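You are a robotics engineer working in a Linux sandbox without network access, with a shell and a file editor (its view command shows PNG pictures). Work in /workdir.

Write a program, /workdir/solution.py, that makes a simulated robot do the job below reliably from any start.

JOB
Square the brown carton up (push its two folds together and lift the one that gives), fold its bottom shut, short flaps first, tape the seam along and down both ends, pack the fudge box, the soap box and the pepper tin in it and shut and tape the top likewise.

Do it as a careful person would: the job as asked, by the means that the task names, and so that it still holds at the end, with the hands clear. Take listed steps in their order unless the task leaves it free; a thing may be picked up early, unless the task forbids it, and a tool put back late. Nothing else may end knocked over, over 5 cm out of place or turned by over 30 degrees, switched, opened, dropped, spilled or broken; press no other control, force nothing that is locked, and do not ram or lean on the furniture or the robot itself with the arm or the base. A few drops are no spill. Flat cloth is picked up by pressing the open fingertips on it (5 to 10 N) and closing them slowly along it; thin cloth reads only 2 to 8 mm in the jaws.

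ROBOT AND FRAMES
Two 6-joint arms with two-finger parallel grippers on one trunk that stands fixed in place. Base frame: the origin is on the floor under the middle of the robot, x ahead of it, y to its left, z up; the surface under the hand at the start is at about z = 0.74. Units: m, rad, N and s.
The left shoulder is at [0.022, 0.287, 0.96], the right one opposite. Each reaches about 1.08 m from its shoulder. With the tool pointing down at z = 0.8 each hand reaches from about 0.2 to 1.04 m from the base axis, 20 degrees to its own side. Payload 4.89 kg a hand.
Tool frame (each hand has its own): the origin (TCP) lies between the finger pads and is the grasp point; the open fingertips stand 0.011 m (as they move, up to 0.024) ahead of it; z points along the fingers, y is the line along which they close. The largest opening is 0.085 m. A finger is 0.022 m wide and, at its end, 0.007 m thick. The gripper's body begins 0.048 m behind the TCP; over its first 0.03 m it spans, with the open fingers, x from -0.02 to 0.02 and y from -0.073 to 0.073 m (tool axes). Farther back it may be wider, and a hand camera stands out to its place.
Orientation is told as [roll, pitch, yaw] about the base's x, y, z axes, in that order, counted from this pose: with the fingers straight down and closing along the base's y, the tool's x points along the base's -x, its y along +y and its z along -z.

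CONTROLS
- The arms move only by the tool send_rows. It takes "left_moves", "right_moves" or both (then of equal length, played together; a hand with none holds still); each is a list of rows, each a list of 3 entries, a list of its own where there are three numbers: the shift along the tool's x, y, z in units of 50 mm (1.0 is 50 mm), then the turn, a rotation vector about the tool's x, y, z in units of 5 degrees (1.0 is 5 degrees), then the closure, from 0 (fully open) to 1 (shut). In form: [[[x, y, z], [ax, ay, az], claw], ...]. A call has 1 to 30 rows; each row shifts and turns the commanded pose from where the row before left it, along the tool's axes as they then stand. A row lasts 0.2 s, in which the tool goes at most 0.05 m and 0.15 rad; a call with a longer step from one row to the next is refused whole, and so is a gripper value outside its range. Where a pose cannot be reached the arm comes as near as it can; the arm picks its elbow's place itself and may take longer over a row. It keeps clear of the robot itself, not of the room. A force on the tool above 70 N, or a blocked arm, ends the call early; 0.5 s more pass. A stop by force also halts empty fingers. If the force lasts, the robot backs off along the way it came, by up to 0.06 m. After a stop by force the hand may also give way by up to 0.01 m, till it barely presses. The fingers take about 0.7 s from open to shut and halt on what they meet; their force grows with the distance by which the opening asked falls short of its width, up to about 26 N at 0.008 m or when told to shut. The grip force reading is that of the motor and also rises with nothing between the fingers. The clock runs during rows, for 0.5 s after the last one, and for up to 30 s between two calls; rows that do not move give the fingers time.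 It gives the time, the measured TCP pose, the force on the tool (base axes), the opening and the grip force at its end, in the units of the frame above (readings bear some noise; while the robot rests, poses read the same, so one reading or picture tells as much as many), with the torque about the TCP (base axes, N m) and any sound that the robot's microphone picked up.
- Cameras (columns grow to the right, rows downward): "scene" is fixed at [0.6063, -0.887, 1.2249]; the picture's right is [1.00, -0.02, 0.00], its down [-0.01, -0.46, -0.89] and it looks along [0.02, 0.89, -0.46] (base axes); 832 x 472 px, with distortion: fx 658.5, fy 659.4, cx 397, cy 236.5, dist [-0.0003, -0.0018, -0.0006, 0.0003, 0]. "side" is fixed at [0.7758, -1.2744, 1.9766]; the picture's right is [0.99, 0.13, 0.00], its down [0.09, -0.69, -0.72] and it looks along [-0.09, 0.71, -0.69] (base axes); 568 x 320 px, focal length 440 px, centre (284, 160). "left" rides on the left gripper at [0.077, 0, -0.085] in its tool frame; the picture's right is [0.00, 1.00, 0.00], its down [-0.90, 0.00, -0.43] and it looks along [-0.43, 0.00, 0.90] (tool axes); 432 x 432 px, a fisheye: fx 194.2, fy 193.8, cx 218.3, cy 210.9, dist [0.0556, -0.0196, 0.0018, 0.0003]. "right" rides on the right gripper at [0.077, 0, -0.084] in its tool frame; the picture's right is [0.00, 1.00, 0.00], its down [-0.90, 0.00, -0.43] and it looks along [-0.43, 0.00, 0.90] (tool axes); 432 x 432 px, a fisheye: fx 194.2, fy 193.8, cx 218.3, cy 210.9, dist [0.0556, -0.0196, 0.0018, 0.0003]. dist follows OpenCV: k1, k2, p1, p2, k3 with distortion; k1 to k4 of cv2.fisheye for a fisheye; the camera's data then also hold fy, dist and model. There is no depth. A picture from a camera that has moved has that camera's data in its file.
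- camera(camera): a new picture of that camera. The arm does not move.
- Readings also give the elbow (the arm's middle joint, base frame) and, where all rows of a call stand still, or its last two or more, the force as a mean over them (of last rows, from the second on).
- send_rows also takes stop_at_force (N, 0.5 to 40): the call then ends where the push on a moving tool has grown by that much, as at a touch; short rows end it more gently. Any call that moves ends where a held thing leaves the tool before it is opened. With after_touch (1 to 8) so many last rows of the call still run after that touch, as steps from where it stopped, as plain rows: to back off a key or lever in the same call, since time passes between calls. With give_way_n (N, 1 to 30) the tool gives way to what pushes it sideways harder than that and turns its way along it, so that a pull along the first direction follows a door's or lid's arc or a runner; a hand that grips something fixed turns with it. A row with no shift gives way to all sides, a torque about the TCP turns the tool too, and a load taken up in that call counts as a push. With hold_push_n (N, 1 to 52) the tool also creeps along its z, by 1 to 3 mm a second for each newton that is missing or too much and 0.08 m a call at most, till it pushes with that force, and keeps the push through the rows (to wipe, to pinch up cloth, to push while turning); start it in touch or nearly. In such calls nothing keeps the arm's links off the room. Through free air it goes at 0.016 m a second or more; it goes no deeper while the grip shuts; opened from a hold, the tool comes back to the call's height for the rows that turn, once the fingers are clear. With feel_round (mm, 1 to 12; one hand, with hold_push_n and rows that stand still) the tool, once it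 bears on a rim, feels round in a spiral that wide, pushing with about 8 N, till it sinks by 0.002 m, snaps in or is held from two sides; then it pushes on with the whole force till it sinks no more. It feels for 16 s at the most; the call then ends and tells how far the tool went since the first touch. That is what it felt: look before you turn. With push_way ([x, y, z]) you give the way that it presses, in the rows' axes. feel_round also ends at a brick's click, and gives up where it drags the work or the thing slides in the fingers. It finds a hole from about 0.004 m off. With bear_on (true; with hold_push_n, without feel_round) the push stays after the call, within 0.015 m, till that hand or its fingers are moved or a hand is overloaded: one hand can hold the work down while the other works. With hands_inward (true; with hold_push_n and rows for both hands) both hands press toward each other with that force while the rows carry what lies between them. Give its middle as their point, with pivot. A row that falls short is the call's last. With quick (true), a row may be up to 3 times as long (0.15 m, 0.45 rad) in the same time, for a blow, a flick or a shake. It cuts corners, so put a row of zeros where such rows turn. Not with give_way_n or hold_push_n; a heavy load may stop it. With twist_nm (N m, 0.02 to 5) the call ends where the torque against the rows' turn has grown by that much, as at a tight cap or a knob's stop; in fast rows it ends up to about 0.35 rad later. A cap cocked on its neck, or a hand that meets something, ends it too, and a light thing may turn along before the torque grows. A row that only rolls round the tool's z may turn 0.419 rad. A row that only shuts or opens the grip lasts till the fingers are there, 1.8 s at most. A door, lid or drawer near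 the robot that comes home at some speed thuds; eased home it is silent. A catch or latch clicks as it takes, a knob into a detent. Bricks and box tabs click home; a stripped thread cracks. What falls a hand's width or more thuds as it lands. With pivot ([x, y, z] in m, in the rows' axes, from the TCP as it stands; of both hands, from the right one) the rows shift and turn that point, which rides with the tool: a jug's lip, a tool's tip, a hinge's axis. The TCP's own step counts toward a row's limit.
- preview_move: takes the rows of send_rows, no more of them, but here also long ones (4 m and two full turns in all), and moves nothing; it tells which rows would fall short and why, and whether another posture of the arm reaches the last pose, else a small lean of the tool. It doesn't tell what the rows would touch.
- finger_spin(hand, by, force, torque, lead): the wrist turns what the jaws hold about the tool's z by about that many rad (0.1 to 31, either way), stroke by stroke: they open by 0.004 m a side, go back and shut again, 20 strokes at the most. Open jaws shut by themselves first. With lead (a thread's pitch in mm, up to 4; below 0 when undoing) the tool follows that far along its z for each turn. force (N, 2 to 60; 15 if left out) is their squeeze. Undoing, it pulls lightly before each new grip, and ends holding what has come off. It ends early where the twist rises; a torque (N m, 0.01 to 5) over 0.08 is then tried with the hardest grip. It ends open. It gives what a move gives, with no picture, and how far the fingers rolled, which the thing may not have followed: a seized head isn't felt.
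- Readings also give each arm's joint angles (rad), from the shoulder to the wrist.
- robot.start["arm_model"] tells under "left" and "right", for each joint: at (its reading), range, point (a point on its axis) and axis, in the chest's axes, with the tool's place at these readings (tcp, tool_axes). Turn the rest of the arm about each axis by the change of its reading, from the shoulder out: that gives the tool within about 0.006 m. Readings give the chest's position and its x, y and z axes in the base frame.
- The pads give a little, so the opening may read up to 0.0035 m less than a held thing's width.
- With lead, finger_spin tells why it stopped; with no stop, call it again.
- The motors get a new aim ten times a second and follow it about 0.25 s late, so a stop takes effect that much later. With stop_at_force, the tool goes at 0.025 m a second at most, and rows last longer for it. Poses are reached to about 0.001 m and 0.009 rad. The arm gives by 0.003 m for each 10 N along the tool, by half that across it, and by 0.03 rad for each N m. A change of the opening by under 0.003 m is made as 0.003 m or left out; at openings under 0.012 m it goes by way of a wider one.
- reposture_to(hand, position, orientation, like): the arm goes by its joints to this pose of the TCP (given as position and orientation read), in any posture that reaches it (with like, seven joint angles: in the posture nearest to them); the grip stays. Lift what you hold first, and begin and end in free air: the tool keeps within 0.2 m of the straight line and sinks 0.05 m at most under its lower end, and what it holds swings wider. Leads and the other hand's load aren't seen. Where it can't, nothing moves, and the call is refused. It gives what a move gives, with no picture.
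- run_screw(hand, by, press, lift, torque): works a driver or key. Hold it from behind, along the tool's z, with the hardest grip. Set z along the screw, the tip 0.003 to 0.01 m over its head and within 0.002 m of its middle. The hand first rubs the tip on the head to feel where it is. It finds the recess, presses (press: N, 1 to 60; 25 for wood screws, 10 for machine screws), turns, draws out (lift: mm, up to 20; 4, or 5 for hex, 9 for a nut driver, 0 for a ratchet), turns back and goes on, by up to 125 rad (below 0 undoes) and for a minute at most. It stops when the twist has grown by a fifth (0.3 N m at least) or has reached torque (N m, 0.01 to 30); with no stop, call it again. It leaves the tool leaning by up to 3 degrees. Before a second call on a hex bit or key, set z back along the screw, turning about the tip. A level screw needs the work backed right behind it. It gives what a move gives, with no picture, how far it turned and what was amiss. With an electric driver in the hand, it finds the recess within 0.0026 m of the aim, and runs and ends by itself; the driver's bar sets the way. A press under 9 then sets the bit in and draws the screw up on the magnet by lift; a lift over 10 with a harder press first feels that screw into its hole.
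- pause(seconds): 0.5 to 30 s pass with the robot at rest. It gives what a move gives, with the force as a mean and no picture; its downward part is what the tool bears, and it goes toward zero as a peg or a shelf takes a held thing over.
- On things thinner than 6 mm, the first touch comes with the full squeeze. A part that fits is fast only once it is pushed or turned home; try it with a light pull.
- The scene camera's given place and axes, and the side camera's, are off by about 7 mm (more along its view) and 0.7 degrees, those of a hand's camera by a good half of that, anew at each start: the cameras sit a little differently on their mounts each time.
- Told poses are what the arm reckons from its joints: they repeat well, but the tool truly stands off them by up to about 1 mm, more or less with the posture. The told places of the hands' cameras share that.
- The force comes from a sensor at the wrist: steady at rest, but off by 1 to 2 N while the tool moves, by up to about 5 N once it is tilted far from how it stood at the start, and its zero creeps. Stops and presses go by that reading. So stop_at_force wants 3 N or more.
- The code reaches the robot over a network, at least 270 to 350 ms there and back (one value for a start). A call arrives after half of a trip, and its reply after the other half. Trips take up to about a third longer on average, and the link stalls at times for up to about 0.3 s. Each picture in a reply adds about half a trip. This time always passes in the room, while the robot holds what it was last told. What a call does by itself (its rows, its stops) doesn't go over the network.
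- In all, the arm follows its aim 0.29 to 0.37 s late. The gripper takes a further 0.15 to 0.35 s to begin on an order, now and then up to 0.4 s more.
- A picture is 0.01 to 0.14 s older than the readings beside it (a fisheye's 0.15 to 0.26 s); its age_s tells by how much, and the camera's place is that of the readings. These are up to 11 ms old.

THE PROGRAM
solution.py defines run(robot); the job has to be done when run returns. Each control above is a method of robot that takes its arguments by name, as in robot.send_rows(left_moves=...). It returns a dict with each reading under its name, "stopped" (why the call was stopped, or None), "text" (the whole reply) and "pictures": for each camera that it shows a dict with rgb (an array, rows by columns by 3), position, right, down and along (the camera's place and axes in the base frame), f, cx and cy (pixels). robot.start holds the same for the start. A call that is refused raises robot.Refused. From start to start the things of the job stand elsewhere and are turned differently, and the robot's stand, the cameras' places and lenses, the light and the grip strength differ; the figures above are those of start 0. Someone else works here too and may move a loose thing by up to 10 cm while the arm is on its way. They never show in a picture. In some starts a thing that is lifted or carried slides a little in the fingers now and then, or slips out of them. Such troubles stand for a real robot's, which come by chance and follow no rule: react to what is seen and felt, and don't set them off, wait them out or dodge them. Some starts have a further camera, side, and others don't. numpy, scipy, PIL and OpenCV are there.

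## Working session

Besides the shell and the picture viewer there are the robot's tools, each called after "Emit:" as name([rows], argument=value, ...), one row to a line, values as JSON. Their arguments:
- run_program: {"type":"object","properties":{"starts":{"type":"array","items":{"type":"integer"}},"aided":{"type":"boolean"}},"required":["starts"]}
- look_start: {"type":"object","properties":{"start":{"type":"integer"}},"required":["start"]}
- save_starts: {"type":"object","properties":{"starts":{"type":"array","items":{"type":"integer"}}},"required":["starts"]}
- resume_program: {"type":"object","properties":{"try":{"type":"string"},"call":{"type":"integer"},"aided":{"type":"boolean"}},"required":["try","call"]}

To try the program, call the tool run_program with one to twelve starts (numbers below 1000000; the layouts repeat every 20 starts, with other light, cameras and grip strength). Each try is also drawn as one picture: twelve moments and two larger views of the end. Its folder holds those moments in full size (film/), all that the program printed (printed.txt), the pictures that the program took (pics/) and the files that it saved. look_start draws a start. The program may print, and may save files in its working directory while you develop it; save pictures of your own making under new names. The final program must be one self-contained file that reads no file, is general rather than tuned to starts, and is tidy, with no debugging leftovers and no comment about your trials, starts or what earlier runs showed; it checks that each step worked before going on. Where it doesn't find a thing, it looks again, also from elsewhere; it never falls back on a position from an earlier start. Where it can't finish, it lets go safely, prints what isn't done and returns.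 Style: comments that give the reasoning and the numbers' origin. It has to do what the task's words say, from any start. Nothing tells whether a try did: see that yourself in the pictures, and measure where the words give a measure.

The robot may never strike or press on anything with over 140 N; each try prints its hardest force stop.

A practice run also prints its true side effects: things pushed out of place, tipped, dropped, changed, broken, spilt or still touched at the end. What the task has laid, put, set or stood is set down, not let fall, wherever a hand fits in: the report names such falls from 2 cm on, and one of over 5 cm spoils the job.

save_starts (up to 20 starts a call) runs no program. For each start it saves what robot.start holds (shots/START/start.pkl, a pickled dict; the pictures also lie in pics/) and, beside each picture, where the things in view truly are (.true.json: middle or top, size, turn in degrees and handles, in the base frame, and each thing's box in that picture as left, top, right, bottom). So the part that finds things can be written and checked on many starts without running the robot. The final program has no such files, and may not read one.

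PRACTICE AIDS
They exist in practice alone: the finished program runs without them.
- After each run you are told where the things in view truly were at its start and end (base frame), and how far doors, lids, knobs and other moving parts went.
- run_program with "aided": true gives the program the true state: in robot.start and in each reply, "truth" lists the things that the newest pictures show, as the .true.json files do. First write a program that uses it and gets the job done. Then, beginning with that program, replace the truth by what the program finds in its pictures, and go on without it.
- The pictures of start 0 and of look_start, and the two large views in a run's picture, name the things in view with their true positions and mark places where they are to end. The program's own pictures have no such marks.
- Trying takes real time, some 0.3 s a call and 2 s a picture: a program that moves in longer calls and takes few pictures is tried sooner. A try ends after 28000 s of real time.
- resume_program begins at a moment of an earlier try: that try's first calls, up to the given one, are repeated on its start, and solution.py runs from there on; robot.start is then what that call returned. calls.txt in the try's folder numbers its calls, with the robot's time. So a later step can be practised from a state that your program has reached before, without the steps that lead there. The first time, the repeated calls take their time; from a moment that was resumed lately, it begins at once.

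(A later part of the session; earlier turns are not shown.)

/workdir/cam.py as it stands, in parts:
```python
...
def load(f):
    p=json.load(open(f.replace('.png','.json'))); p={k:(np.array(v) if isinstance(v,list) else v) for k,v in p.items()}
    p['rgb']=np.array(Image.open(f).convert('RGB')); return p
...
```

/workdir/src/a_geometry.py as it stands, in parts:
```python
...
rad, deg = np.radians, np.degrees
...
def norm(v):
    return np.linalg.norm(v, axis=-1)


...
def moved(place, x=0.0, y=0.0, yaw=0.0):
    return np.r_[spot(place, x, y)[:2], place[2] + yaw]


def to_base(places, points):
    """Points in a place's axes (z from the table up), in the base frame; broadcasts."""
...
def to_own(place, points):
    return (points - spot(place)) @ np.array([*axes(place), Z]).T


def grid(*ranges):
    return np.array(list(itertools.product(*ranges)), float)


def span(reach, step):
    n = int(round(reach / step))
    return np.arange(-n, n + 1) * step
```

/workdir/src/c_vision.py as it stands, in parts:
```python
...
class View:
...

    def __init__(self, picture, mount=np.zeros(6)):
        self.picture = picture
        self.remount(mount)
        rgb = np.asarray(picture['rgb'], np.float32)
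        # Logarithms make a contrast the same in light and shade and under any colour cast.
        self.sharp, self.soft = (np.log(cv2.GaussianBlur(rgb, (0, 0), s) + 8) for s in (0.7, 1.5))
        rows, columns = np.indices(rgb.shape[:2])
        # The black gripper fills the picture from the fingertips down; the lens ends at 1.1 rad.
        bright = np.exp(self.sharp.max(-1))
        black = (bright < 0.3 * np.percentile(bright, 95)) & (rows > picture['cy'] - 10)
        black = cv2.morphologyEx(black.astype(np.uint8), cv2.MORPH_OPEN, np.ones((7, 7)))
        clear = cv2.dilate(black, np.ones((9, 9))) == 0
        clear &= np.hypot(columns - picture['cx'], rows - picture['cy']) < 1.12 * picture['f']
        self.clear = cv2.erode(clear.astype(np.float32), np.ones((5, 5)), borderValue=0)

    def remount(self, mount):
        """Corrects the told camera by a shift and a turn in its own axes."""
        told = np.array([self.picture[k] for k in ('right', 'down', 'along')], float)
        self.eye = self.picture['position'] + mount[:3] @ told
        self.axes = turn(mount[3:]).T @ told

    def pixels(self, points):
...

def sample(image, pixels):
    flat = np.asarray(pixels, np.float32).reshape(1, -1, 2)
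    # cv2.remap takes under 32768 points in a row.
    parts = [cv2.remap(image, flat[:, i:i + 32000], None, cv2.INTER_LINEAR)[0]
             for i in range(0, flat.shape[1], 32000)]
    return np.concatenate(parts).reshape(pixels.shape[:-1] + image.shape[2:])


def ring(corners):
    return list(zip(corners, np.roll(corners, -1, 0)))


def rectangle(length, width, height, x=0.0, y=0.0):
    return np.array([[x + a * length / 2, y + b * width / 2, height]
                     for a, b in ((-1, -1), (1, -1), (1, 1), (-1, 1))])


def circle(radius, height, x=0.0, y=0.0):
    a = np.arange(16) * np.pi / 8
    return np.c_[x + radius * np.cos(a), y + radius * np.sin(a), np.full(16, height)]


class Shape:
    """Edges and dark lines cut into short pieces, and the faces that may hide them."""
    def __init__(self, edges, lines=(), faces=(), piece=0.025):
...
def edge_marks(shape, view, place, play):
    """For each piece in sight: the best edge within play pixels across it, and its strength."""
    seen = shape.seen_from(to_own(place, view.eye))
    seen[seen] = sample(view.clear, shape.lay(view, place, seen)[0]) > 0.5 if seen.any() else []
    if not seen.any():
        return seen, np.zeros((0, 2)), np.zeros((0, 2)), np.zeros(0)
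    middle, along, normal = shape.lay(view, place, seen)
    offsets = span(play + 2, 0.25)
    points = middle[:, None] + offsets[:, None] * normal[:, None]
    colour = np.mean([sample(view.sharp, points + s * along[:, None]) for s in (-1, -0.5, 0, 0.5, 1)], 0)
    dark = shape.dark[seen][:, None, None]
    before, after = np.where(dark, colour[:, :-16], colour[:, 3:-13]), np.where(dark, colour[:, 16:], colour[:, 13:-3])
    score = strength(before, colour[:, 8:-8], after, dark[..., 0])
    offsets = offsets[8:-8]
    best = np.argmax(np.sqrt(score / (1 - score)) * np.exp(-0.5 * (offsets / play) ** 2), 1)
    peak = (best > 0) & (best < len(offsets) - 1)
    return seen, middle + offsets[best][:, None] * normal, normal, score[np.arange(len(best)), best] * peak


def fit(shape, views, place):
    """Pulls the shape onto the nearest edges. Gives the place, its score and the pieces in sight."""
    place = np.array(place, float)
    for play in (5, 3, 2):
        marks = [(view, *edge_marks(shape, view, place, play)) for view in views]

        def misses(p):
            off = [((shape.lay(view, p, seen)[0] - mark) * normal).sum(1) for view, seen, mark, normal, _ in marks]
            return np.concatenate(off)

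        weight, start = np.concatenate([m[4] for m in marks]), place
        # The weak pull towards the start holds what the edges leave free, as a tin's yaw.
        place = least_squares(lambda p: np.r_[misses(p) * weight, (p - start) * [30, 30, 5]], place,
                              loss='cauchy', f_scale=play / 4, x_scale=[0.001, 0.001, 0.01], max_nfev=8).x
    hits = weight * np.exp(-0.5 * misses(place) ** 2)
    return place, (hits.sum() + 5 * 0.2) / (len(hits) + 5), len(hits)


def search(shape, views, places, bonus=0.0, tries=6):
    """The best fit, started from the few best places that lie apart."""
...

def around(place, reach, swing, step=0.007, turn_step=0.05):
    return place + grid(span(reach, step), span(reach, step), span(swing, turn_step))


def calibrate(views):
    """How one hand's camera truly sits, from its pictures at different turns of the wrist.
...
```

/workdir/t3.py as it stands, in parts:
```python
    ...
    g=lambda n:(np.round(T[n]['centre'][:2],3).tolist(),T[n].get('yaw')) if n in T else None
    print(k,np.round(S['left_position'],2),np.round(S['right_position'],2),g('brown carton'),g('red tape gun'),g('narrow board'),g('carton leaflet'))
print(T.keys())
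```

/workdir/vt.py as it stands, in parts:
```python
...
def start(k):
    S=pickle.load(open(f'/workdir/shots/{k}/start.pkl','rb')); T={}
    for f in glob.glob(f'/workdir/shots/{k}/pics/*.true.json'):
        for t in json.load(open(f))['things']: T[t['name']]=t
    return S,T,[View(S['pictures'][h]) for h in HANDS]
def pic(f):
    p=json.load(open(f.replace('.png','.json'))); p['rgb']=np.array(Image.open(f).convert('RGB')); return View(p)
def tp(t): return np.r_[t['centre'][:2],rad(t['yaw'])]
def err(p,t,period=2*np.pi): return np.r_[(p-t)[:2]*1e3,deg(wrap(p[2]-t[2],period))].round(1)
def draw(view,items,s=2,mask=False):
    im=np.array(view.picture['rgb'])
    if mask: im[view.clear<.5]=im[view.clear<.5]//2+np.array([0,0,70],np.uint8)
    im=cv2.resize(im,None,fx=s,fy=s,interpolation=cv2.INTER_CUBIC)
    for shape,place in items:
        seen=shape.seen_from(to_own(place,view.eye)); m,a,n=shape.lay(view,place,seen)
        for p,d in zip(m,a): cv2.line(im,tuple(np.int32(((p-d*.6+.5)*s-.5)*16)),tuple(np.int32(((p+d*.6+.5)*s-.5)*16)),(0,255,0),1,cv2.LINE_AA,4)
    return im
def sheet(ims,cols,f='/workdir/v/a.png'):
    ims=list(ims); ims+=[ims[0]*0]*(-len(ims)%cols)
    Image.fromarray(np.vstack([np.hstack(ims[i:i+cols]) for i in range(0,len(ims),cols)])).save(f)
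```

```bash
cd /workdir && cat >> vt.py <<'E'
def flatview(v,p,z,xr,yr,res,xs=(),ys=()):
    X,Y=np.meshgrid(np.arange(xr[0],xr[1],res),np.arange(yr[1],yr[0],-res))
    P=to_base(p,np.stack([X,Y,X*0+z],-1)); im=sample(np.array(v.picture['rgb']),v.pixels(P)).copy()
    for x in xs: im[::5,int((x-xr[0])/res)]=(0,255,255)
    for y in ys: im[int((yr[1]-y)/res),::5]=(0,255,255)
    return im
E
cat > t5.py <<'E'
from vt import *
ims=[]
for k,h in ((0,'left'),(6,'left'),(6,'right')):
    S,T,_=start(k); tr=moved(tp(T['brown carton']),.085)
    V=[pic(f) for f in sorted(glob.glob(f'runs/020_start{k}/pics/*_{h}.png'))]
    m,n,N=calibrate(V)
    for v in V[1:3]: v.remount(m); ims.append(flatview(v,tr,.008,(-.24,.24),(-.155,.155),.0007,(-.203,-.035,.203),(-.134,-.0505,.0505,.134)))
sheet(ims,2)
E
python t5.py
```

```text
(no output)
```

View /workdir/v/a.png

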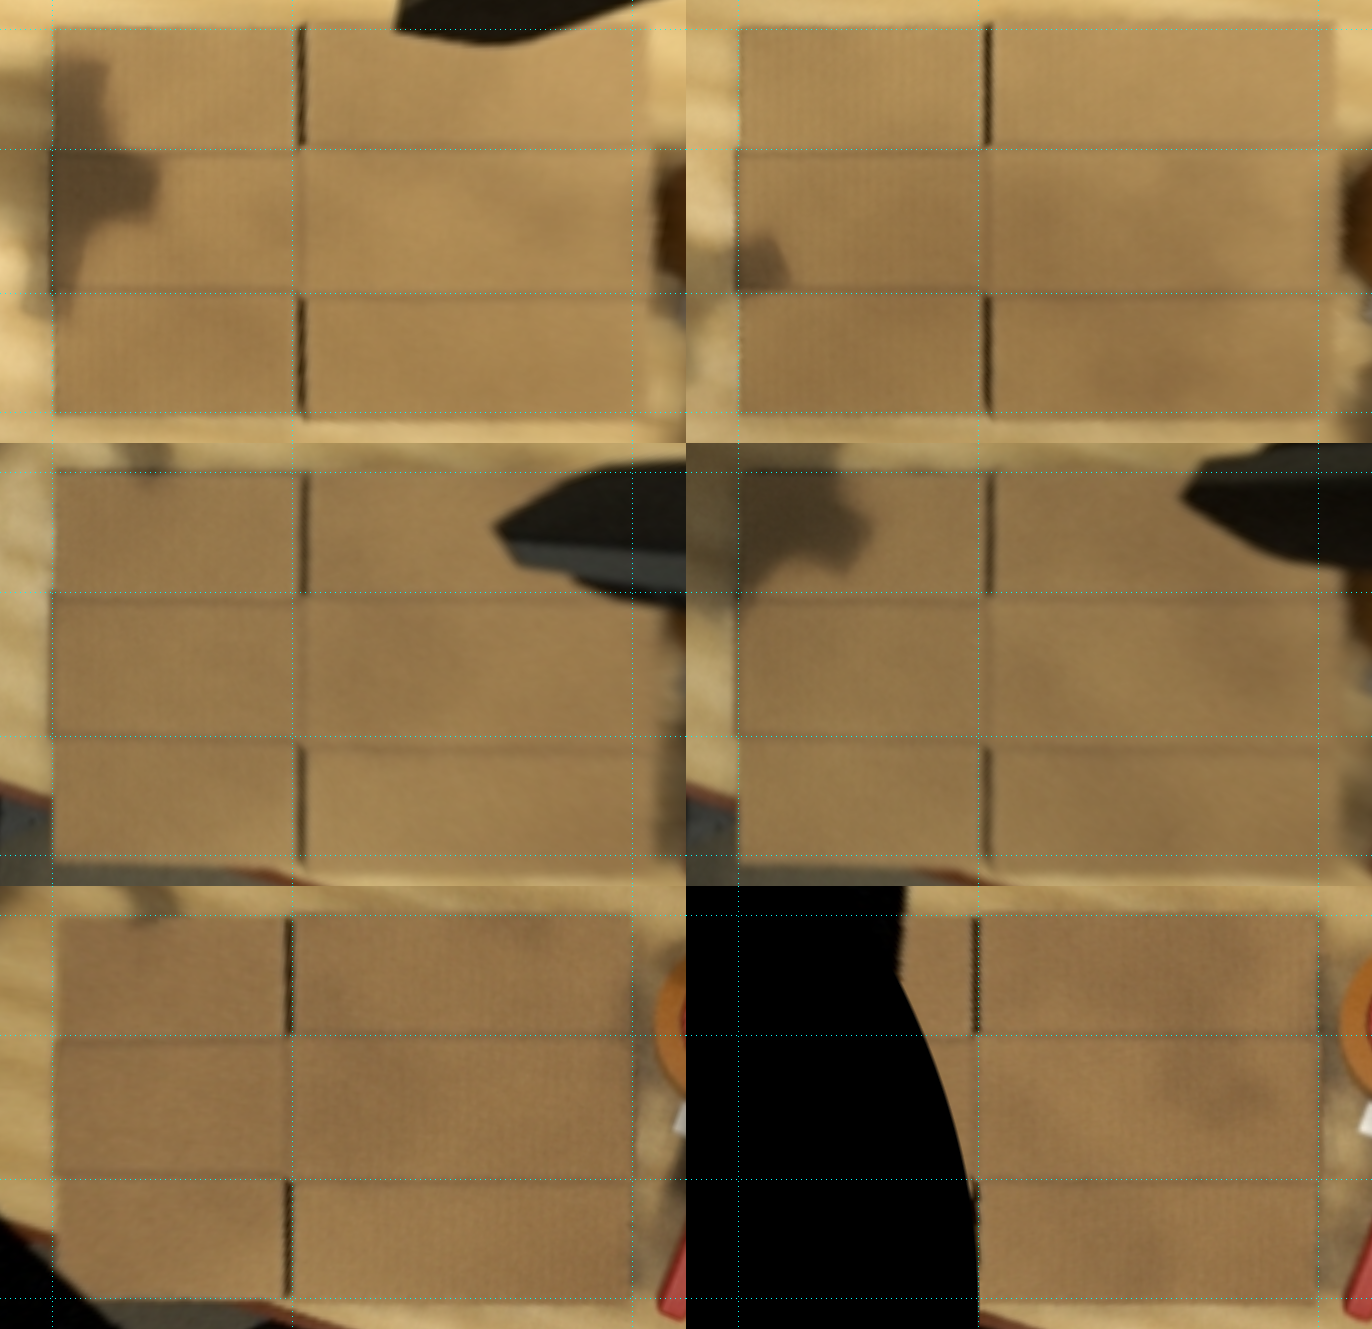

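```bash
cd /workdir && python - <<'E'
s=open('src/c_vision.py').read()
old=s[s.index("    offsets = offsets[8:-8]"):s.index("def fit(")]
new='''    # Of the peaks, a fair one close by is preferred to a stronger one farther off.
    offsets, score = offsets[9:-9], score[:, 1:-1] * (score[:, 1:-1] >= np.maximum(score[:, :-2], score[:, 2:]))
    best = np.argmax(score * np.exp(-0.5 * (offsets / play) ** 2), 1)
    return seen, middle + offsets[best][:, None] * normal, normal, score[np.arange(len(best)), best]


'''
s=s.replace(old,new)
open('src/c_vision.py','w').write(s)
E
cat > t4.py <<'E'
from vt import *
TAB=Shape([([0,0,0],[.92,0,0]),([0,0,0],[0,.42,0])],piece=.04)
D={}; tabs={}
for k in range(20):
    S,T,V=start(k)
    P=grid(np.arange(.14,.36,.01),np.arange(-.05,.32,.01),rad([-90,-45]))
    tb,s,n=search(TAB,V,P); tabs[k]=tb
    for v in V:
        def col(place,pts):
            px=v.pixels(to_base(place,pts)); ok=sample(v.clear,px)>.9
            if ok.mean()<.5: return None
            c=np.median(sample(v.soft,px)[ok],0); return np.array([c[0]-c[1],c[2]-c[1],c[1]])
        w=col(tb,grid(np.arange(.3,.7,.01),np.arange(.02,.3,.01),[0]))
        if w is None: continue
        D.setdefault('woodabs',[]).append(w)
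        def add(n,place,pts):
            c=col(place,pts)
            if c is not None: D.setdefault(n,[]).append(c-w)
        add('table',tb,grid(np.arange(.35,.7,.01),[.33],[0])); add('floor',tb,grid(np.arange(.3,.7,.01),[-.05],[0]))
        add('leaf',tb,grid(np.arange(.35,.6,.01),[.46,.48,.5],[0]))
        for n,pts in (('fudge box',grid(span(.04,.01),span(.015,.005),[.045])),('soap box',grid(span(.03,.01),span(.015,.005),[.043])),('pepper tin',grid(span(.01,.005),span(.01,.005),[.048])),('narrow board',grid(span(.06,.01),[-.055,.055],[.009])),('red tape gun',grid(np.arange(-.14,-.04,.01),[-.017],[.04])),('brown carton',grid(np.arange(-.1,.25,.02),span(.1,.02),[.008]))):
            if n in T: add(n,tp(T[n]),pts)
pickle.dump(tabs,open('v/tabs.pkl','wb'))
for n,a in D.items(): a=np.array(a); print(n.ljust(13),len(a),'min',a.min(0).round(2),'med',np.median(a,0).round(2),'max',a.max(0).round(2))
print({k:(t[:2].round(3).tolist(),round(deg(t[2]),1)) for k,t in tabs.items() if k in (3,15)})
S,T,V=start(6); print(T['carton leaflet'])
E
python t4.py
```

```text
woodabs       39 min [ 0.11 -0.46  4.73] med [ 0.2  -0.39  4.98] max [ 0.3  -0.34  5.18]
floor         35 min [-0.16  0.11 -1.26] med [-0.12  0.18 -0.46] max [-0.11  0.34 -0.09]
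leaf          28 min [-0.19  0.16 -0.1 ] med [-0.15  0.26  0.23] max [-0.07  0.31  0.47]
fudge box     29 min [-0.24  0.13  0.23] med [-0.14  0.18  0.4 ] max [-0.12  0.4   0.58]
soap box      32 min [-0.73  0.37 -0.11] med [-0.42  0.53  0.14] max [-0.2   0.63  0.8 ]
pepper tin    31 min [-0.21 -0.01 -1.53] med [ 0.63  0.16 -0.6 ] max [0.81 0.38 0.71]
narrow board  32 min [-0.21  0.2   0.07] med [-0.16  0.24  0.15] max [-0.13  0.31  0.28]
brown carton  37 min [-0.   -0.02 -0.05] med [ 0. -0. -0.] max [0.01 0.   0.02]
table         30 min [-0.07 -0.07 -0.07] med [-0.03 -0.01  0.17] max [0.01 0.02 0.25]
red tape gun  6 min [ 0.31  0.09 -0.74] med [ 0.44  0.19 -0.47] max [ 0.75  0.29 -0.35]
{3: ([0.263, 0.099], np.float64(-45.3)), 15: ([0.257, 0.029], np.float64(-45.0))}
{'name': 'carton leaflet', 'centre': [0.847, -0.123, 0.873], 'size': [0.42, 0.193, 0.265], 'yaw': -90.0, 'tilt': 0, 'foot_top_z': [0.74, 1.005], 'box': [-12, 221, 172, 392]}
```

```bash
cd /workdir && cat > t5.py <<'E'
from vt import *
ims=[]
for k,tr in ((0,[.869,-.36,rad(36)]),(6,[.555,-.462,rad(-3)])):
    V=[pic(f) for f in sorted(glob.glob(f'runs/020_start{k}/pics/*_right.png'))]
    m,n,N=calibrate(V)
    for v in V: v.remount(m)
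    for v,z in ((V[0],.053),(V[2],.053)): ims.append(flatview(v,np.array(tr),z,(-.17,.17),(-.085,.085),.0005,(-.15,-.1,-.05,0,.05,.1,.15),(-.05,0,.05)))
    print([to_own(tr,v.eye) for v in V])
sheet(ims,2)
E
python t5.py; grep -h -o '"name": "red tape gun[^}]*}' shots/13/pics/*.true.json | head -1
```

```text
[array([-0.269,  0.226,  0.394]), array([-0.035,  0.051,  0.368]), array([-0.037,  0.047,  0.368]), array([-0.037,  0.055,  0.368])]
[array([-0.022,  0.089,  0.369]), array([-0.059,  0.042,  0.371]), array([-0.055,  0.041,  0.371]), array([-0.063,  0.04 ,  0.371])]
"name": "red tape gun", "centre": [0.936, -0.301, 0.769], "size": [0.307, 0.125, 0.058], "yaw": 45.0, "tilt": 0, "foot_top_z": [0.74, 0.798], "handles": [[0.882, -0.379, 0.769]], "box": [19, 262, 65, 305]}
```

View /workdir/v/a.png

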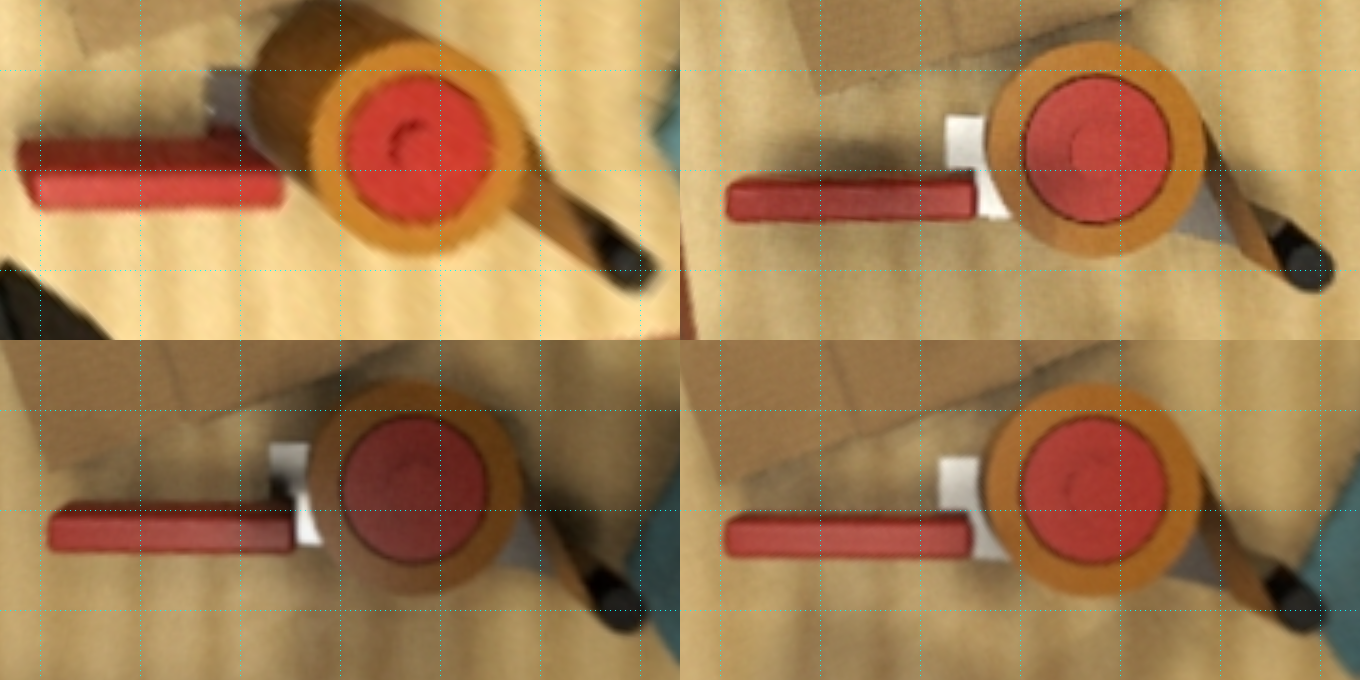

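```bash
cd /workdir && python - <<'E'
s=open('src/c_vision.py').read()
s=s.replace('''    def __init__(self, picture, mount=np.zeros(6)):
        self.picture = picture
''','''    def __init__(self, picture, mount=np.zeros(6), wood=None):
        self.picture, self.wood = picture, wood
''')
s=s.replace('''

def sample(image''','''
    def tints(self, points):
        """Red and blue against green at some points, and whether each point is in sight."""
        pixels = self.pixels(points)
        colour = sample(self.soft, pixels)
        return colour[..., [0, 2]] - colour[..., [1]], sample(self.clear, pixels) > 0.5


def sample(image''')
s=s.replace('''def around(''','''# Colours are judged against the table's wood, which takes out the camera's cast.
COLOURS = {'brown': lambda r, b: (np.abs(r) < 0.15) & (np.abs(b) < 0.12),
           'red': lambda r, b: (r > 0.25) & (b > -0.1),
           'orange': lambda r, b: (r > 0.08) & (b < -0.2),
           'blue': lambda r, b: b - r > 0.58,
           'pale': lambda r, b: (b > 0.1) & (r < 0) & (b - r < 0.7)}


def share(colour, views, places, points):
    """The share of a thing's points that have a colour, for each place that it may have."""
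    points = to_base(np.asarray(places)[..., None, :], points)
    hits = count = 0
    for view in views:
        tint, clear = view.tints(points)
        hits += (COLOURS[colour](*np.moveaxis(tint - view.wood, -1, 0)) & clear).sum(-1)
        count += clear.sum(-1)
    return hits / np.maximum(count, points.shape[-2] / 2)


def around(''')
open('src/c_vision.py','w').write(s)
E
cat > src/d_things.py <<'E'


# ---------------------------------------------------------------- the things
# Sizes are measured in the pictures and by touch. A thing's x axis is its long one.

def block(length, width, height, foot):
    top, bottom = rectangle(length, width, foot + height), rectangle(length, width, foot)
    sides = [[a, b, d, c] for (a, b), (c, d) in zip(ring(top), ring(bottom))]
    return Shape(ring(top) * 2 + ring(bottom) + list(zip(top, bottom)), faces=[top] + sides, piece=0.02)


# The table's place is its near left corner: x along the near edge, y towards the wall.
TABLE_RIM = Shape([([0, 0, 0], [0.92, 0, 0]), ([0, 0, 0], [0, 0.42, 0])], piece=0.04)

# The flat carton's place is its middle. Its slots lie 0.17 m from the left fold.
FLAT = Shape(ring(rectangle(0.409, 0.270, 0.006)),
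             [([-0.035, s * 0.055, 0.013], [-0.035, s * 0.134, 0.013]) for s in (-1, 1)] * 2
             + [([-0.2, s * 0.049, 0.01], [0.2, s * 0.049, 0.01]) for s in (-1, 1)])

# The tape gun lies on its side, x from the handle to the nose.
GUN = Shape(ring(rectangle(0.125, 0.019, 0.044, -0.0865, -0.0165)) * 2 + ring(circle(0.037, 0.054, 0.038, 0.01))
            + ring(circle(0.053, 0.053, 0.038, 0.01)) + ring(circle(0.012, 0.054, 0.145, -0.05)[::2]))
GUN_RED = np.vstack([grid(np.arange(-0.14, -0.03, 0.015), [-0.0165], [0.044]), circle(0.025, 0.054, 0.038, 0.01)[::2]])

BOARD = 0.009       # the thickness of the board that the goods stand on
GOODS = {'pepper tin': ('red', (0.055, 0.055, 0.039)), 'soap box': ('blue', (0.085, 0.054, 0.034)),
         'fudge box': ('pale', (0.12, 0.055, 0.036))}


def find_table(views):
    places = grid(np.arange(0.05, 0.5, 0.012), np.arange(-0.2, 0.5, 0.012), rad(np.arange(-105, 11, 2)))
    # The top is brighter and warmer in colour than the floor beside it.
    inside = np.vstack([grid(np.arange(0.1, 0.9, 0.15), [0.03], [0]), grid([0.02], [0.1, 0.3], [0])])
    outside = np.vstack([grid(np.arange(0.1, 0.9, 0.15), [-0.05], [0]), grid([-0.05], [0.1, 0.3], [0])])
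    warmer = 0
    for view in views:
        (a, seen_a), (b, seen_b) = (view.tints(to_base(places[:, None], p)) for p in (inside, outside))
        warmer += (((a - b) @ [1, -1] > 0.15) & seen_a & seen_b).mean(1)
    likely = np.argsort(-warmer)[:6000]
    return search(TABLE_RIM, views, places[likely])


def wood_tint(views, table):
    tints = [view.tints(to_base(table, grid(np.arange(0.3, 0.7, 0.01), np.arange(0.02, 0.3, 0.01), [0])))
             for view in views]
    return np.median(np.vstack([tint[clear] for tint, clear in tints]), 0)


def free_depth(views, table):
    """How far from its near edge the middle of the table is free of the leaflet behind."""
    depths = np.arange(0.22, 0.5, 0.005)
    first = []
    for x in (0.4, 0.47, 0.54, 0.61):
        pale = share('pale', views, [moved(table, x, y) for y in depths], grid(span(0.03, 0.01), [0, 0.01], [0]))
        first.append(depths[np.argmax(np.r_[pale[:-1] > 0.6, True])])
    return min(first)


def find_flat(views, places):
    brown = share('brown', views, places, grid(span(0.18, 0.09), span(0.11, 0.11), [0.008]))
    likely = brown > brown.max() - 0.15
    return search(FLAT, views, places[likely], 0.3 * brown[likely])


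def find_gun(views, spots):
    """spots are places where its red hub may be."""
    spots = spots[np.argsort(-share('red', views, spots, circle(0.025, 0.054)[::2]))[:150]]
    places = np.array([moved((x, y, yaw), -0.038, -0.01) for x, y, _ in spots for yaw in span(np.pi, 0.06)])
    red = share('red', views, places, GUN_RED)
    likely = np.argsort(-red)[:800]
    return search(GUN, views, places[likely], red[likely], tries=3)


def goods_shape(name, foot):
    size = GOODS[name][1]
    if name == 'pepper tin':
        return Shape(ring(circle(size[0] / 2, foot + size[2])))
    return block(*size, foot)


def find_goods(name, views, spots, foot=BOARD):
    """spots are places where its middle may be."""
    colour, (length, width, height) = GOODS[name]
    # Glare whitens a top in some views, so the colour only narrows the search.
    like = share(colour, views, spots, np.vstack([circle(r, foot + height)[::2] for r in (0.01, 0.021)]))
    likely = like >= 0.6 * like.max()
    yaws = [0] if name == 'pepper tin' else np.arange(0, np.pi, 0.09)
    places = np.array([(x, y, yaw) for x, y, _ in spots[likely] for yaw in yaws])
    place, score, count = search(goods_shape(name, foot), views, places, 0.3 * np.repeat(like[likely], len(yaws)))
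    return place, score * (like.max() > 0.25), count
E
cat > t4.py <<'E'
from vt import *
L={}; ims=[]
for k in range(20):
    S,T,V=start(k); t0=time.time()
    tb,s,n=find_table(V); o=f'{k} tab {s:.2f}/{n} {time.time()-t0:.1f}s'
    for v in V: v.wood=wood_tint([v],tb)
    if k==19 or np.isnan(V[0].wood).any() or np.isnan(V[1].wood).any(): print([v.wood for v in V])
    fd=free_depth(V,tb); o+=f' free {fd:.3f}'
    spots=lambda x0,x1,y0,y1,st:np.array([moved(tb,x,y) for x,y in grid(np.arange(x0,x1,st),np.arange(y0,y1,st))])
    P=np.array([p+[0,0,a] for p in spots(.3,.7,.03,.3,.008) for a in span(.8,.05)])
    fl,s,n=find_flat(V,P); o+=f' flat {s:.2f} '+(str(err(fl,moved(tp(T['brown carton']),.085))) if 'brown carton' in T else '')
    g,s,n=find_gun(V,spots(.55,.95,0,.45,.006)); o+=f' gun {s:.2f}/{n} '+(str(err(g,tp(T['red tape gun']))) if 'red tape gun' in T else '')
    sp=spots(0,.4,0,.42,.006); L[k]=dict(table=tb,free=fd,flat=fl,gun=g)
    for nm in GOODS:
        p,s,n=find_goods(nm,V,sp); sp=sp[norm(sp[:,:2]-p[:2])>.055]; L[k][nm]=p
        o+=f' {nm[:3]} {s:.2f} '+(str(err(p,tp(T[nm]),np.pi)[:2 if 'tin' in nm else 3].round()) if nm in T else '')
    print(o,'%.0fs'%(time.time()-t0),flush=True)
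    ims.append(draw(V[1],[(GUN,g),(FLAT,fl),(TABLE_RIM,tb)],1)[20:360,46:386])
pickle.dump(L,open('v/layouts.pkl','wb')); sheet(ims,5)
E
python t4.py
```

```text
0 tab 0.76/48 0.9s free 0.450 flat 0.37 [-5.2 -3.1 -0. ] gun 0.77/94  pep 0.61 [-9.  2.] soa 0.53 [-9. -2.  2.] fud 0.46 [-10.  -4.   0.] 5s
1 tab 0.71/46 0.9s free 0.430 flat 0.39 [ 1.5 -7.   0.3] gun 0.71/103  pep 0.51 [-1. -3.] soa 0.57 [ 0. -4.  1.] fud 0.58 [ 0. -5. -0.] 5s
2 tab 0.79/47 0.9s free 0.470 flat 0.42 [-6.3 -4.8 -0.4] gun 0.62/51 [   4.1   65.2 -131.9] pep 0.58 [-6. -1.] soa 0.56 [-6. -3.  0.] fud 0.66 [-5. -2. -0.] 5s
3 tab 0.61/53 0.8s free 0.395 flat 0.29 [  4.6 -15.4  -0. ] gun 0.56/107  pep 0.56 [ -3. -10.] soa 0.47 [ -2. -11.   1.] fud 0.42 [-5. -5.  7.] 5s
4 tab 0.84/33 0.8s free 0.220 flat 0.26 [-36.9   6.4   0.5] gun 0.29/88  pep 0.52 [-2. -2.] soa 0.41 [ 6. -9. -2.] fud 0.52 [-3.  4. -1.] 4s
5 tab 0.66/50 0.9s free 0.360 flat 0.38 [-5.5 -4.3 -0.2] gun 0.68/120  pep 0.48 [-3.  1.] soa 0.43 [-6.  1.  1.] fud 0.52 [-7.  1.  2.] 4s
6 tab 0.53/28 0.8s free 0.220 flat 0.40 [ 1.9 -6.  -0.1] gun 0.33/62 [  5.4 -11.9  -7.4] pep 0.00 [-326. -387.] soa 0.32 [  5. -88.  -0.] fud 0.46 [-122. -446.   -1.] 4s
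7 tab 0.77/55 0.8s free 0.440 flat 0.42 [-3.4 -6.4 -0. ] gun 0.71/109  pep 0.51 [-4.  1.] soa 0.49 [-3. -1.  0.] fud 0.52 [-2. -0. -1.] 5s
8 tab 0.78/33 0.8s free 0.345 flat 0.36 [-2.4 -2.3 -0.2] gun 0.68/98  pep 0.71 [ 5. -9.] soa 0.55 [ 6.  2. -0.] fud 0.51 [7. 3. 0.] 5s
9 tab 0.66/44 0.8s free 0.415 flat 0.47 [-3.6 -3.3 -0.1] gun 0.70/106  pep 0.56 [ 2. -2.] soa 0.52 [ 0. -0. -2.] fud 0.68 [ 2.  1. -1.] 5s
10 tab 0.83/35 0.9s free 0.445 flat 0.41 [-0.2 -1.   0.4] gun 0.53/92  pep 0.64 [-1.  2.] soa 0.75 [0. 0. 0.] fud 0.55 [-0.  1. -1.] 5s
11 tab 0.70/49 0.8s free 0.420 flat 0.35 [-1.3 -5.1 -0.6] gun 0.60/104 [-10.2  -1.9  -6.8] pep 0.65 [ 1. -0.] soa 0.57 [ 1.  1. -1.] fud 0.72 [ 3.  2. -1.] 4s
12 tab 0.64/22 0.9s free 0.405 flat 0.35 [ 1.4 -2.8  0.5] gun 0.66/96  pep 0.44 [4. 3.] soa 0.49 [-1. -7. -0.] fud 0.63 [ 4. -1.  0.] 5s
13 tab 0.85/48 0.9s free 0.440 flat 0.45 [-6.6 -4.8  0. ] gun 0.70/74 [-9.9 -3.1 -0.5] pep 0.66 [-5. -5.] soa 0.65 [-5. -4. -0.] fud 0.71 [-4. -4.  0.] 5s
14 tab 0.70/49 0.9s free 0.330 flat 0.43 [-2.  -3.1 -0.1] gun 0.58/97  pep 0.61 [-3.  2.] soa 0.55 [-4.  1.  2.] fud 0.66 [-3.  2.  0.] 5s
15 tab 0.63/59 0.8s free 0.435 flat 0.27 [-1.4  2.7  0.6] gun 0.62/74  pep 0.48 [-3.  7.] soa 0.52 [-5.  4. -0.] fud 0.56 [-0.  2.  0.] 4s
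16 tab 0.68/47 0.8s free 0.315 flat 0.47 [-3.2 -1.   1.2] gun 0.72/62  pep 0.66 [-3. -2.] soa 0.59 [-4. -1.  1.] fud 0.63 [-2. -4. -0.] 5s
17 tab 0.86/48 0.8s free 0.410 flat 0.38 [-0.8 -5.6 -0. ] gun 0.61/120  pep 0.47 [-2. -3.] soa 0.60 [ 2. -4. -0.] fud 0.60 [ 2. -2.  0.] 4s
18 tab 0.83/50 0.8s free 0.410 flat 0.38 [-3.8 -8.3  0.2] gun 0.63/104  pep 0.63 [-2. -7.] soa 0.66 [-3. -4.  1.] fud 0.70 [-4. -4.  0.] 5s
[array([ 0.202, -0.403], dtype=float32), array([ 0.176, -0.381], dtype=float32)]
19 tab 0.78/49 0.8s free 0.320 flat 0.39  gun 0.65/71  pep 0.64 [-5.  2.] soa 0.54 [ 1. -2. -3.] fud 0.59 [-2.  4.  0.] 4s
```

```bash
cd /workdir && python - <<'E'
s=open('src/d_things.py').read()
s=s.replace('''    inside = np.vstack([grid(np.arange(0.1, 0.9, 0.15), [0.03], [0]), grid([0.02], [0.1, 0.3], [0])])
    outside = np.vstack([grid(np.arange(0.1, 0.9, 0.15), [-0.05], [0]), grid([-0.05], [0.1, 0.3], [0])])
''','''    near, left = np.arange(0.03, 0.9, 0.1), np.arange(0.03, 0.4, 0.06)
    inside, outside = (np.vstack([grid(near, [d], [0]), grid([d], left, [0])]) for d in (0.02, -0.04))
''')
s=s.replace('''> 0.15) & seen_a & seen_b).mean(1)
    likely = np.argsort(-warmer)[:6000]
    return search(TABLE_RIM, views, places[likely])''','''> 0.1) & seen_a & seen_b).mean(1) / len(views)
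    likely = np.argsort(-warmer)[:3000]
    return search(TABLE_RIM, views, places[likely], warmer[likely])''')
open('src/d_things.py','w').write(s)
E
python t4.py | cut -c1-110 | awk 'NR==3||NR==4||NR==5||NR==7||NR==13'; python - <<'E'
import pickle,numpy as np
L=pickle.load(open('/workdir/v/layouts.pkl','rb')); T=pickle.load(open('/workdir/v/tabs.pkl','rb'))
print([ (k,np.round(1e3*(L[k]['table']-T[k])).tolist()) for k in L if abs(L[k]['table']-T[k])[:2].max()>.004])
E
```

```text
2 tab 0.79/47 1.3s free 0.470 flat 0.42 [-6.3 -4.8 -0.4] gun 0.62/51 [   4.1   65.2 -131.9] pep 0.58 [-6. -1.]
3 tab 0.61/53 1.4s free 0.395 flat 0.28 [  4.6 -15.3  -0.1] gun 0.56/107  pep 0.54 [ 5. -8.] soa 0.46 [ -2. -1
4 tab 0.83/54 1.4s free 0.450 flat 0.44 [-0.  -4.3  0.4] gun 0.63/73  pep 0.53 [-2. -2.] soa 0.40 [-0. -3. -2.
6 tab 0.55/28 1.3s free 0.220 flat 0.40 [ 1.9 -5.9 -0.1] gun 0.32/64 [  5.4 -12.   -8.8] pep 0.00 [-340. -406.
12 tab 0.40/30 1.2s free 0.440 flat 0.24 [  97.8 -139.8   -0.4] gun 0.66/96  pep 0.00 [-125. -289.] soa 0.00 [
[(0, [7.0, -8.0, 1.0]), (1, [120.0, -118.0, -2.0]), (3, [-8.0, -10.0, 7.0]), (5, [8.0, -8.0, 2.0]), (6, [8.0, -204.0, 3.0]), (7, [87.0, -87.0, -1.0]), (8, [128.0, -111.0, -5.0]), (9, [147.0, -147.0, -2.0]), (10, [142.0, -143.0, -0.0]), (11, [-11.0, 1.0, 9.0]), (12, [176.0, -160.0, -4.0]), (14, [132.0, -175.0, 79.0]), (15, [8.0, 7.0, 1.0]), (16, [-7.0, -8.0, 1.0]), (18, [-6.0, 6.0, -0.0]), (19, [-18.0, -8.0, 11.0])]
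```

View /workdir/v/a.png

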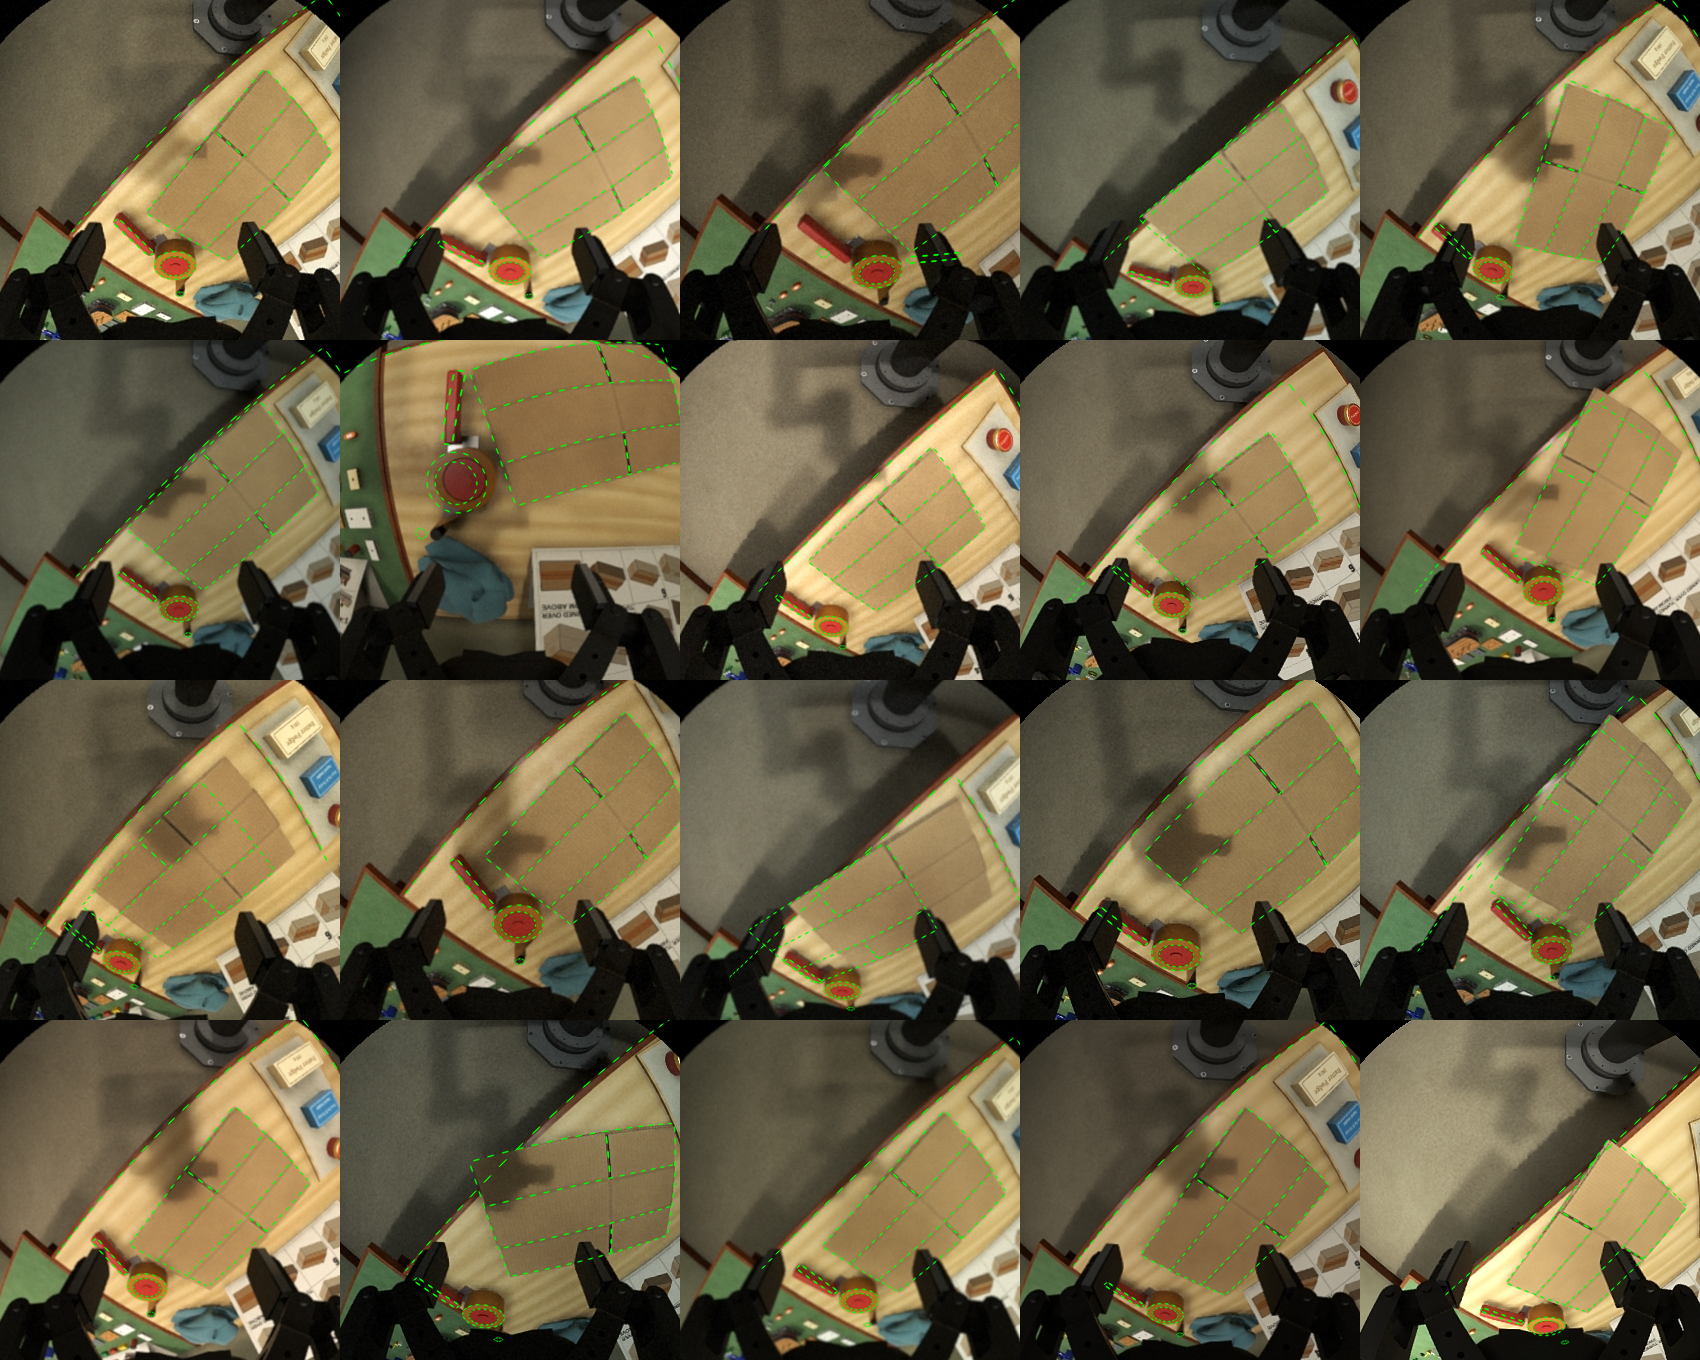

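```bash
cd /workdir && python - <<'E'
s=open('src/d_things.py').read()
old=s[s.index("    # The top is brighter and warmer"):s.index("def wood_tint")]
new='''    # The top is brighter than its dark rim and the floor beside it.
    near, left = np.arange(0.03, 0.9, 0.1), np.arange(0.03, 0.4, 0.06)
    sides = [np.vstack([grid(near, [d], [0]), grid([d], left, [0]), grid([0.925 - d], left[:3], [0])])
             for d in (0.015, -0.025)]
    brighter = 0
    for view in views:
        inner, outer = (view.pixels(to_base(places[:, None], points)) for points in sides)
        step = sample(view.soft, inner)[..., 0] - sample(view.soft, outer)[..., 0]
        brighter += ((step > 0.2) * sample(view.clear, inner)).mean(1) / len(views)
    likely = np.argsort(-brighter)[:3000]
    return search(TABLE_RIM, views, places[likely], brighter[likely], tries=10)


'''
s=s.replace(old,new)
s=s.replace("([0, 0, 0], [0, 0.42, 0])], piece=0.04)","([0, 0, 0], [0, 0.42, 0]),\n                   ([0.925, 0, 0], [0.925, 0.3, 0])], piece=0.04)")
s=s.replace("return search(GUN, views, places[likely], red[likely], tries=3)","return search(GUN, views, places[likely], 0.5 * red[likely])")
open('src/d_things.py','w').write(s)
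s=open('src/c_vision.py').read()
s=s.replace('''        hits += (COLOURS[colour](*np.moveaxis(tint - view.wood, -1, 0)) & clear).sum(-1)
        count += clear.sum(-1)
    return hits / np.maximum(count, points.shape[-2] / 2)''','''        hits = hits + (COLOURS[colour](*np.moveaxis(tint - view.wood, -1, 0)) & clear)
        count = count + clear
    return np.where(count > 0, hits / np.maximum(count, 1), 0.2).mean(-1)       # 0.2 where none sees it''')
open('src/c_vision.py','w').write(s)
E
python t4.py | cut -c1-100 ; python - <<'E'
import pickle,numpy as np
L=pickle.load(open('/workdir/v/layouts.pkl','rb')); T=pickle.load(open('/workdir/v/tabs.pkl','rb'))
print([ (k,np.round(1e3*(L[k]['table']-T[k])).tolist()) for k in L if abs(L[k]['table']-T[k])[:2].max()>.004])
E
```

```text
0 tab 0.77/56 1.4s free 0.455 flat 0.37 [-5.2 -3.1  0. ] gun 0.76/94  pep 0.60 [-9.  2.] soa 0.53 [-
1 tab 0.68/57 1.4s free 0.430 flat 0.40 [ 1.5 -7.   0.3] gun 0.70/103  pep 0.50 [-1. -3.] soa 0.60 [
2 tab 0.76/56 1.4s free 0.470 flat 0.41 [-6.7 -6.  -0.8] gun 0.69/86 [-6.7 -5.4  0.6] pep 0.58 [-6. 
3 tab 0.58/64 1.3s free 0.395 flat 0.28 [  4.7 -15.3  -0.1] gun 0.56/107  pep 0.57 [ -3. -10.] soa 0
4 tab 0.82/61 1.3s free 0.450 flat 0.44 [-0.1 -4.4  0.4] gun 0.63/73  pep 0.53 [-2. -2.] soa 0.40 [ 
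5 tab 0.61/61 1.3s free 0.415 flat 0.38 [-4.1 -3.6 -0.7] gun 0.67/120  pep 0.48 [-3.  1.] soa 0.44 [
6 tab 0.64/34 1.2s free 0.435 flat 0.40 [ 1.7 -5.9 -0. ] gun 0.66/56 [ 1.3 -3.8 -1. ] pep 0.57 [-0. 
7 tab 0.73/68 1.3s free 0.440 flat 0.43 [-3.3 -6.4 -0. ] gun 0.71/109  pep 0.52 [-4.  1.] soa 0.49 [
8 tab 0.77/42 1.3s free 0.345 flat 0.36 [-2.5 -2.5 -0.2] gun 0.68/96  pep 0.70 [ 5. -9.] soa 0.56 [ 
9 tab 0.68/54 1.3s free 0.415 flat 0.47 [-3.6 -3.3 -0.1] gun 0.71/106  pep 0.57 [ 2. -2.] soa 0.53 [
10 tab 0.67/51 1.3s free 0.450 flat 0.42 [-0.1 -1.   0.3] gun 0.57/92  pep 0.65 [-1.  0.] soa 0.75 [
11 tab 0.73/59 1.3s free 0.420 flat 0.36 [-1.  -5.  -0.5] gun 0.67/104 [-7.6 -5.  -0.6] pep 0.61 [ 1
12 tab 0.63/33 1.2s free 0.405 flat 0.35 [ 1.3 -2.7  0.5] gun 0.66/96  pep 0.44 [4. 2.] soa 0.49 [-1
13 tab 0.82/56 1.2s free 0.440 flat 0.45 [-6.5 -4.8  0. ] gun 0.73/75 [-10.   -3.4  -0.6] pep 0.67 [
14 tab 0.70/56 1.2s free 0.425 flat 0.43 [-2.  -3.1 -0.1] gun 0.66/95  pep 0.61 [-3.  2.] soa 0.55 [
15 tab 0.60/67 1.2s free 0.430 flat 0.27 [-1.5  2.5  0.6] gun 0.63/74  pep 0.55 [-3. -2.] soa 0.53 [
16 tab 0.68/55 1.3s free 0.430 flat 0.47 [-3.1 -1.4  1.1] gun 0.71/63  pep 0.66 [-3. -2.] soa 0.60 [
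17 tab 0.79/60 1.1s free 0.410 flat 0.38 [-0.8 -5.6  0. ] gun 0.61/120  pep 0.48 [-2. -3.] soa 0.60 
18 tab 0.76/64 1.3s free 0.410 flat 0.38 [-3.8 -8.2  0.2] gun 0.63/107  pep 0.61 [-2. -7.] soa 0.65 
[array([ 0.202, -0.403], dtype=float32), array([ 0.176, -0.381], dtype=float32)]
19 tab 0.74/57 1.4s free 0.460 flat 0.39  gun 0.65/71  pep 0.65 [-5.  2.] soa 0.52 [ 1. -3. -2.] fud
[(0, [7.0, -8.0, 1.0]), (3, [-8.0, -9.0, 6.0]), (5, [6.0, -12.0, 9.0]), (6, [12.0, 11.0, -4.0]), (7, [95.0, -95.0, -0.0]), (8, [11.0, 7.0, -4.0]), (9, [-8.0, 7.0, 1.0]), (11, [-7.0, 8.0, -0.0]), (12, [8.0, 8.0, -1.0]), (13, [-7.0, 7.0, 0.0]), (14, [-7.0, 7.0, -0.0]), (15, [12.0, 1.0, -11.0]), (16, [1.0, -14.0, -0.0])]
```

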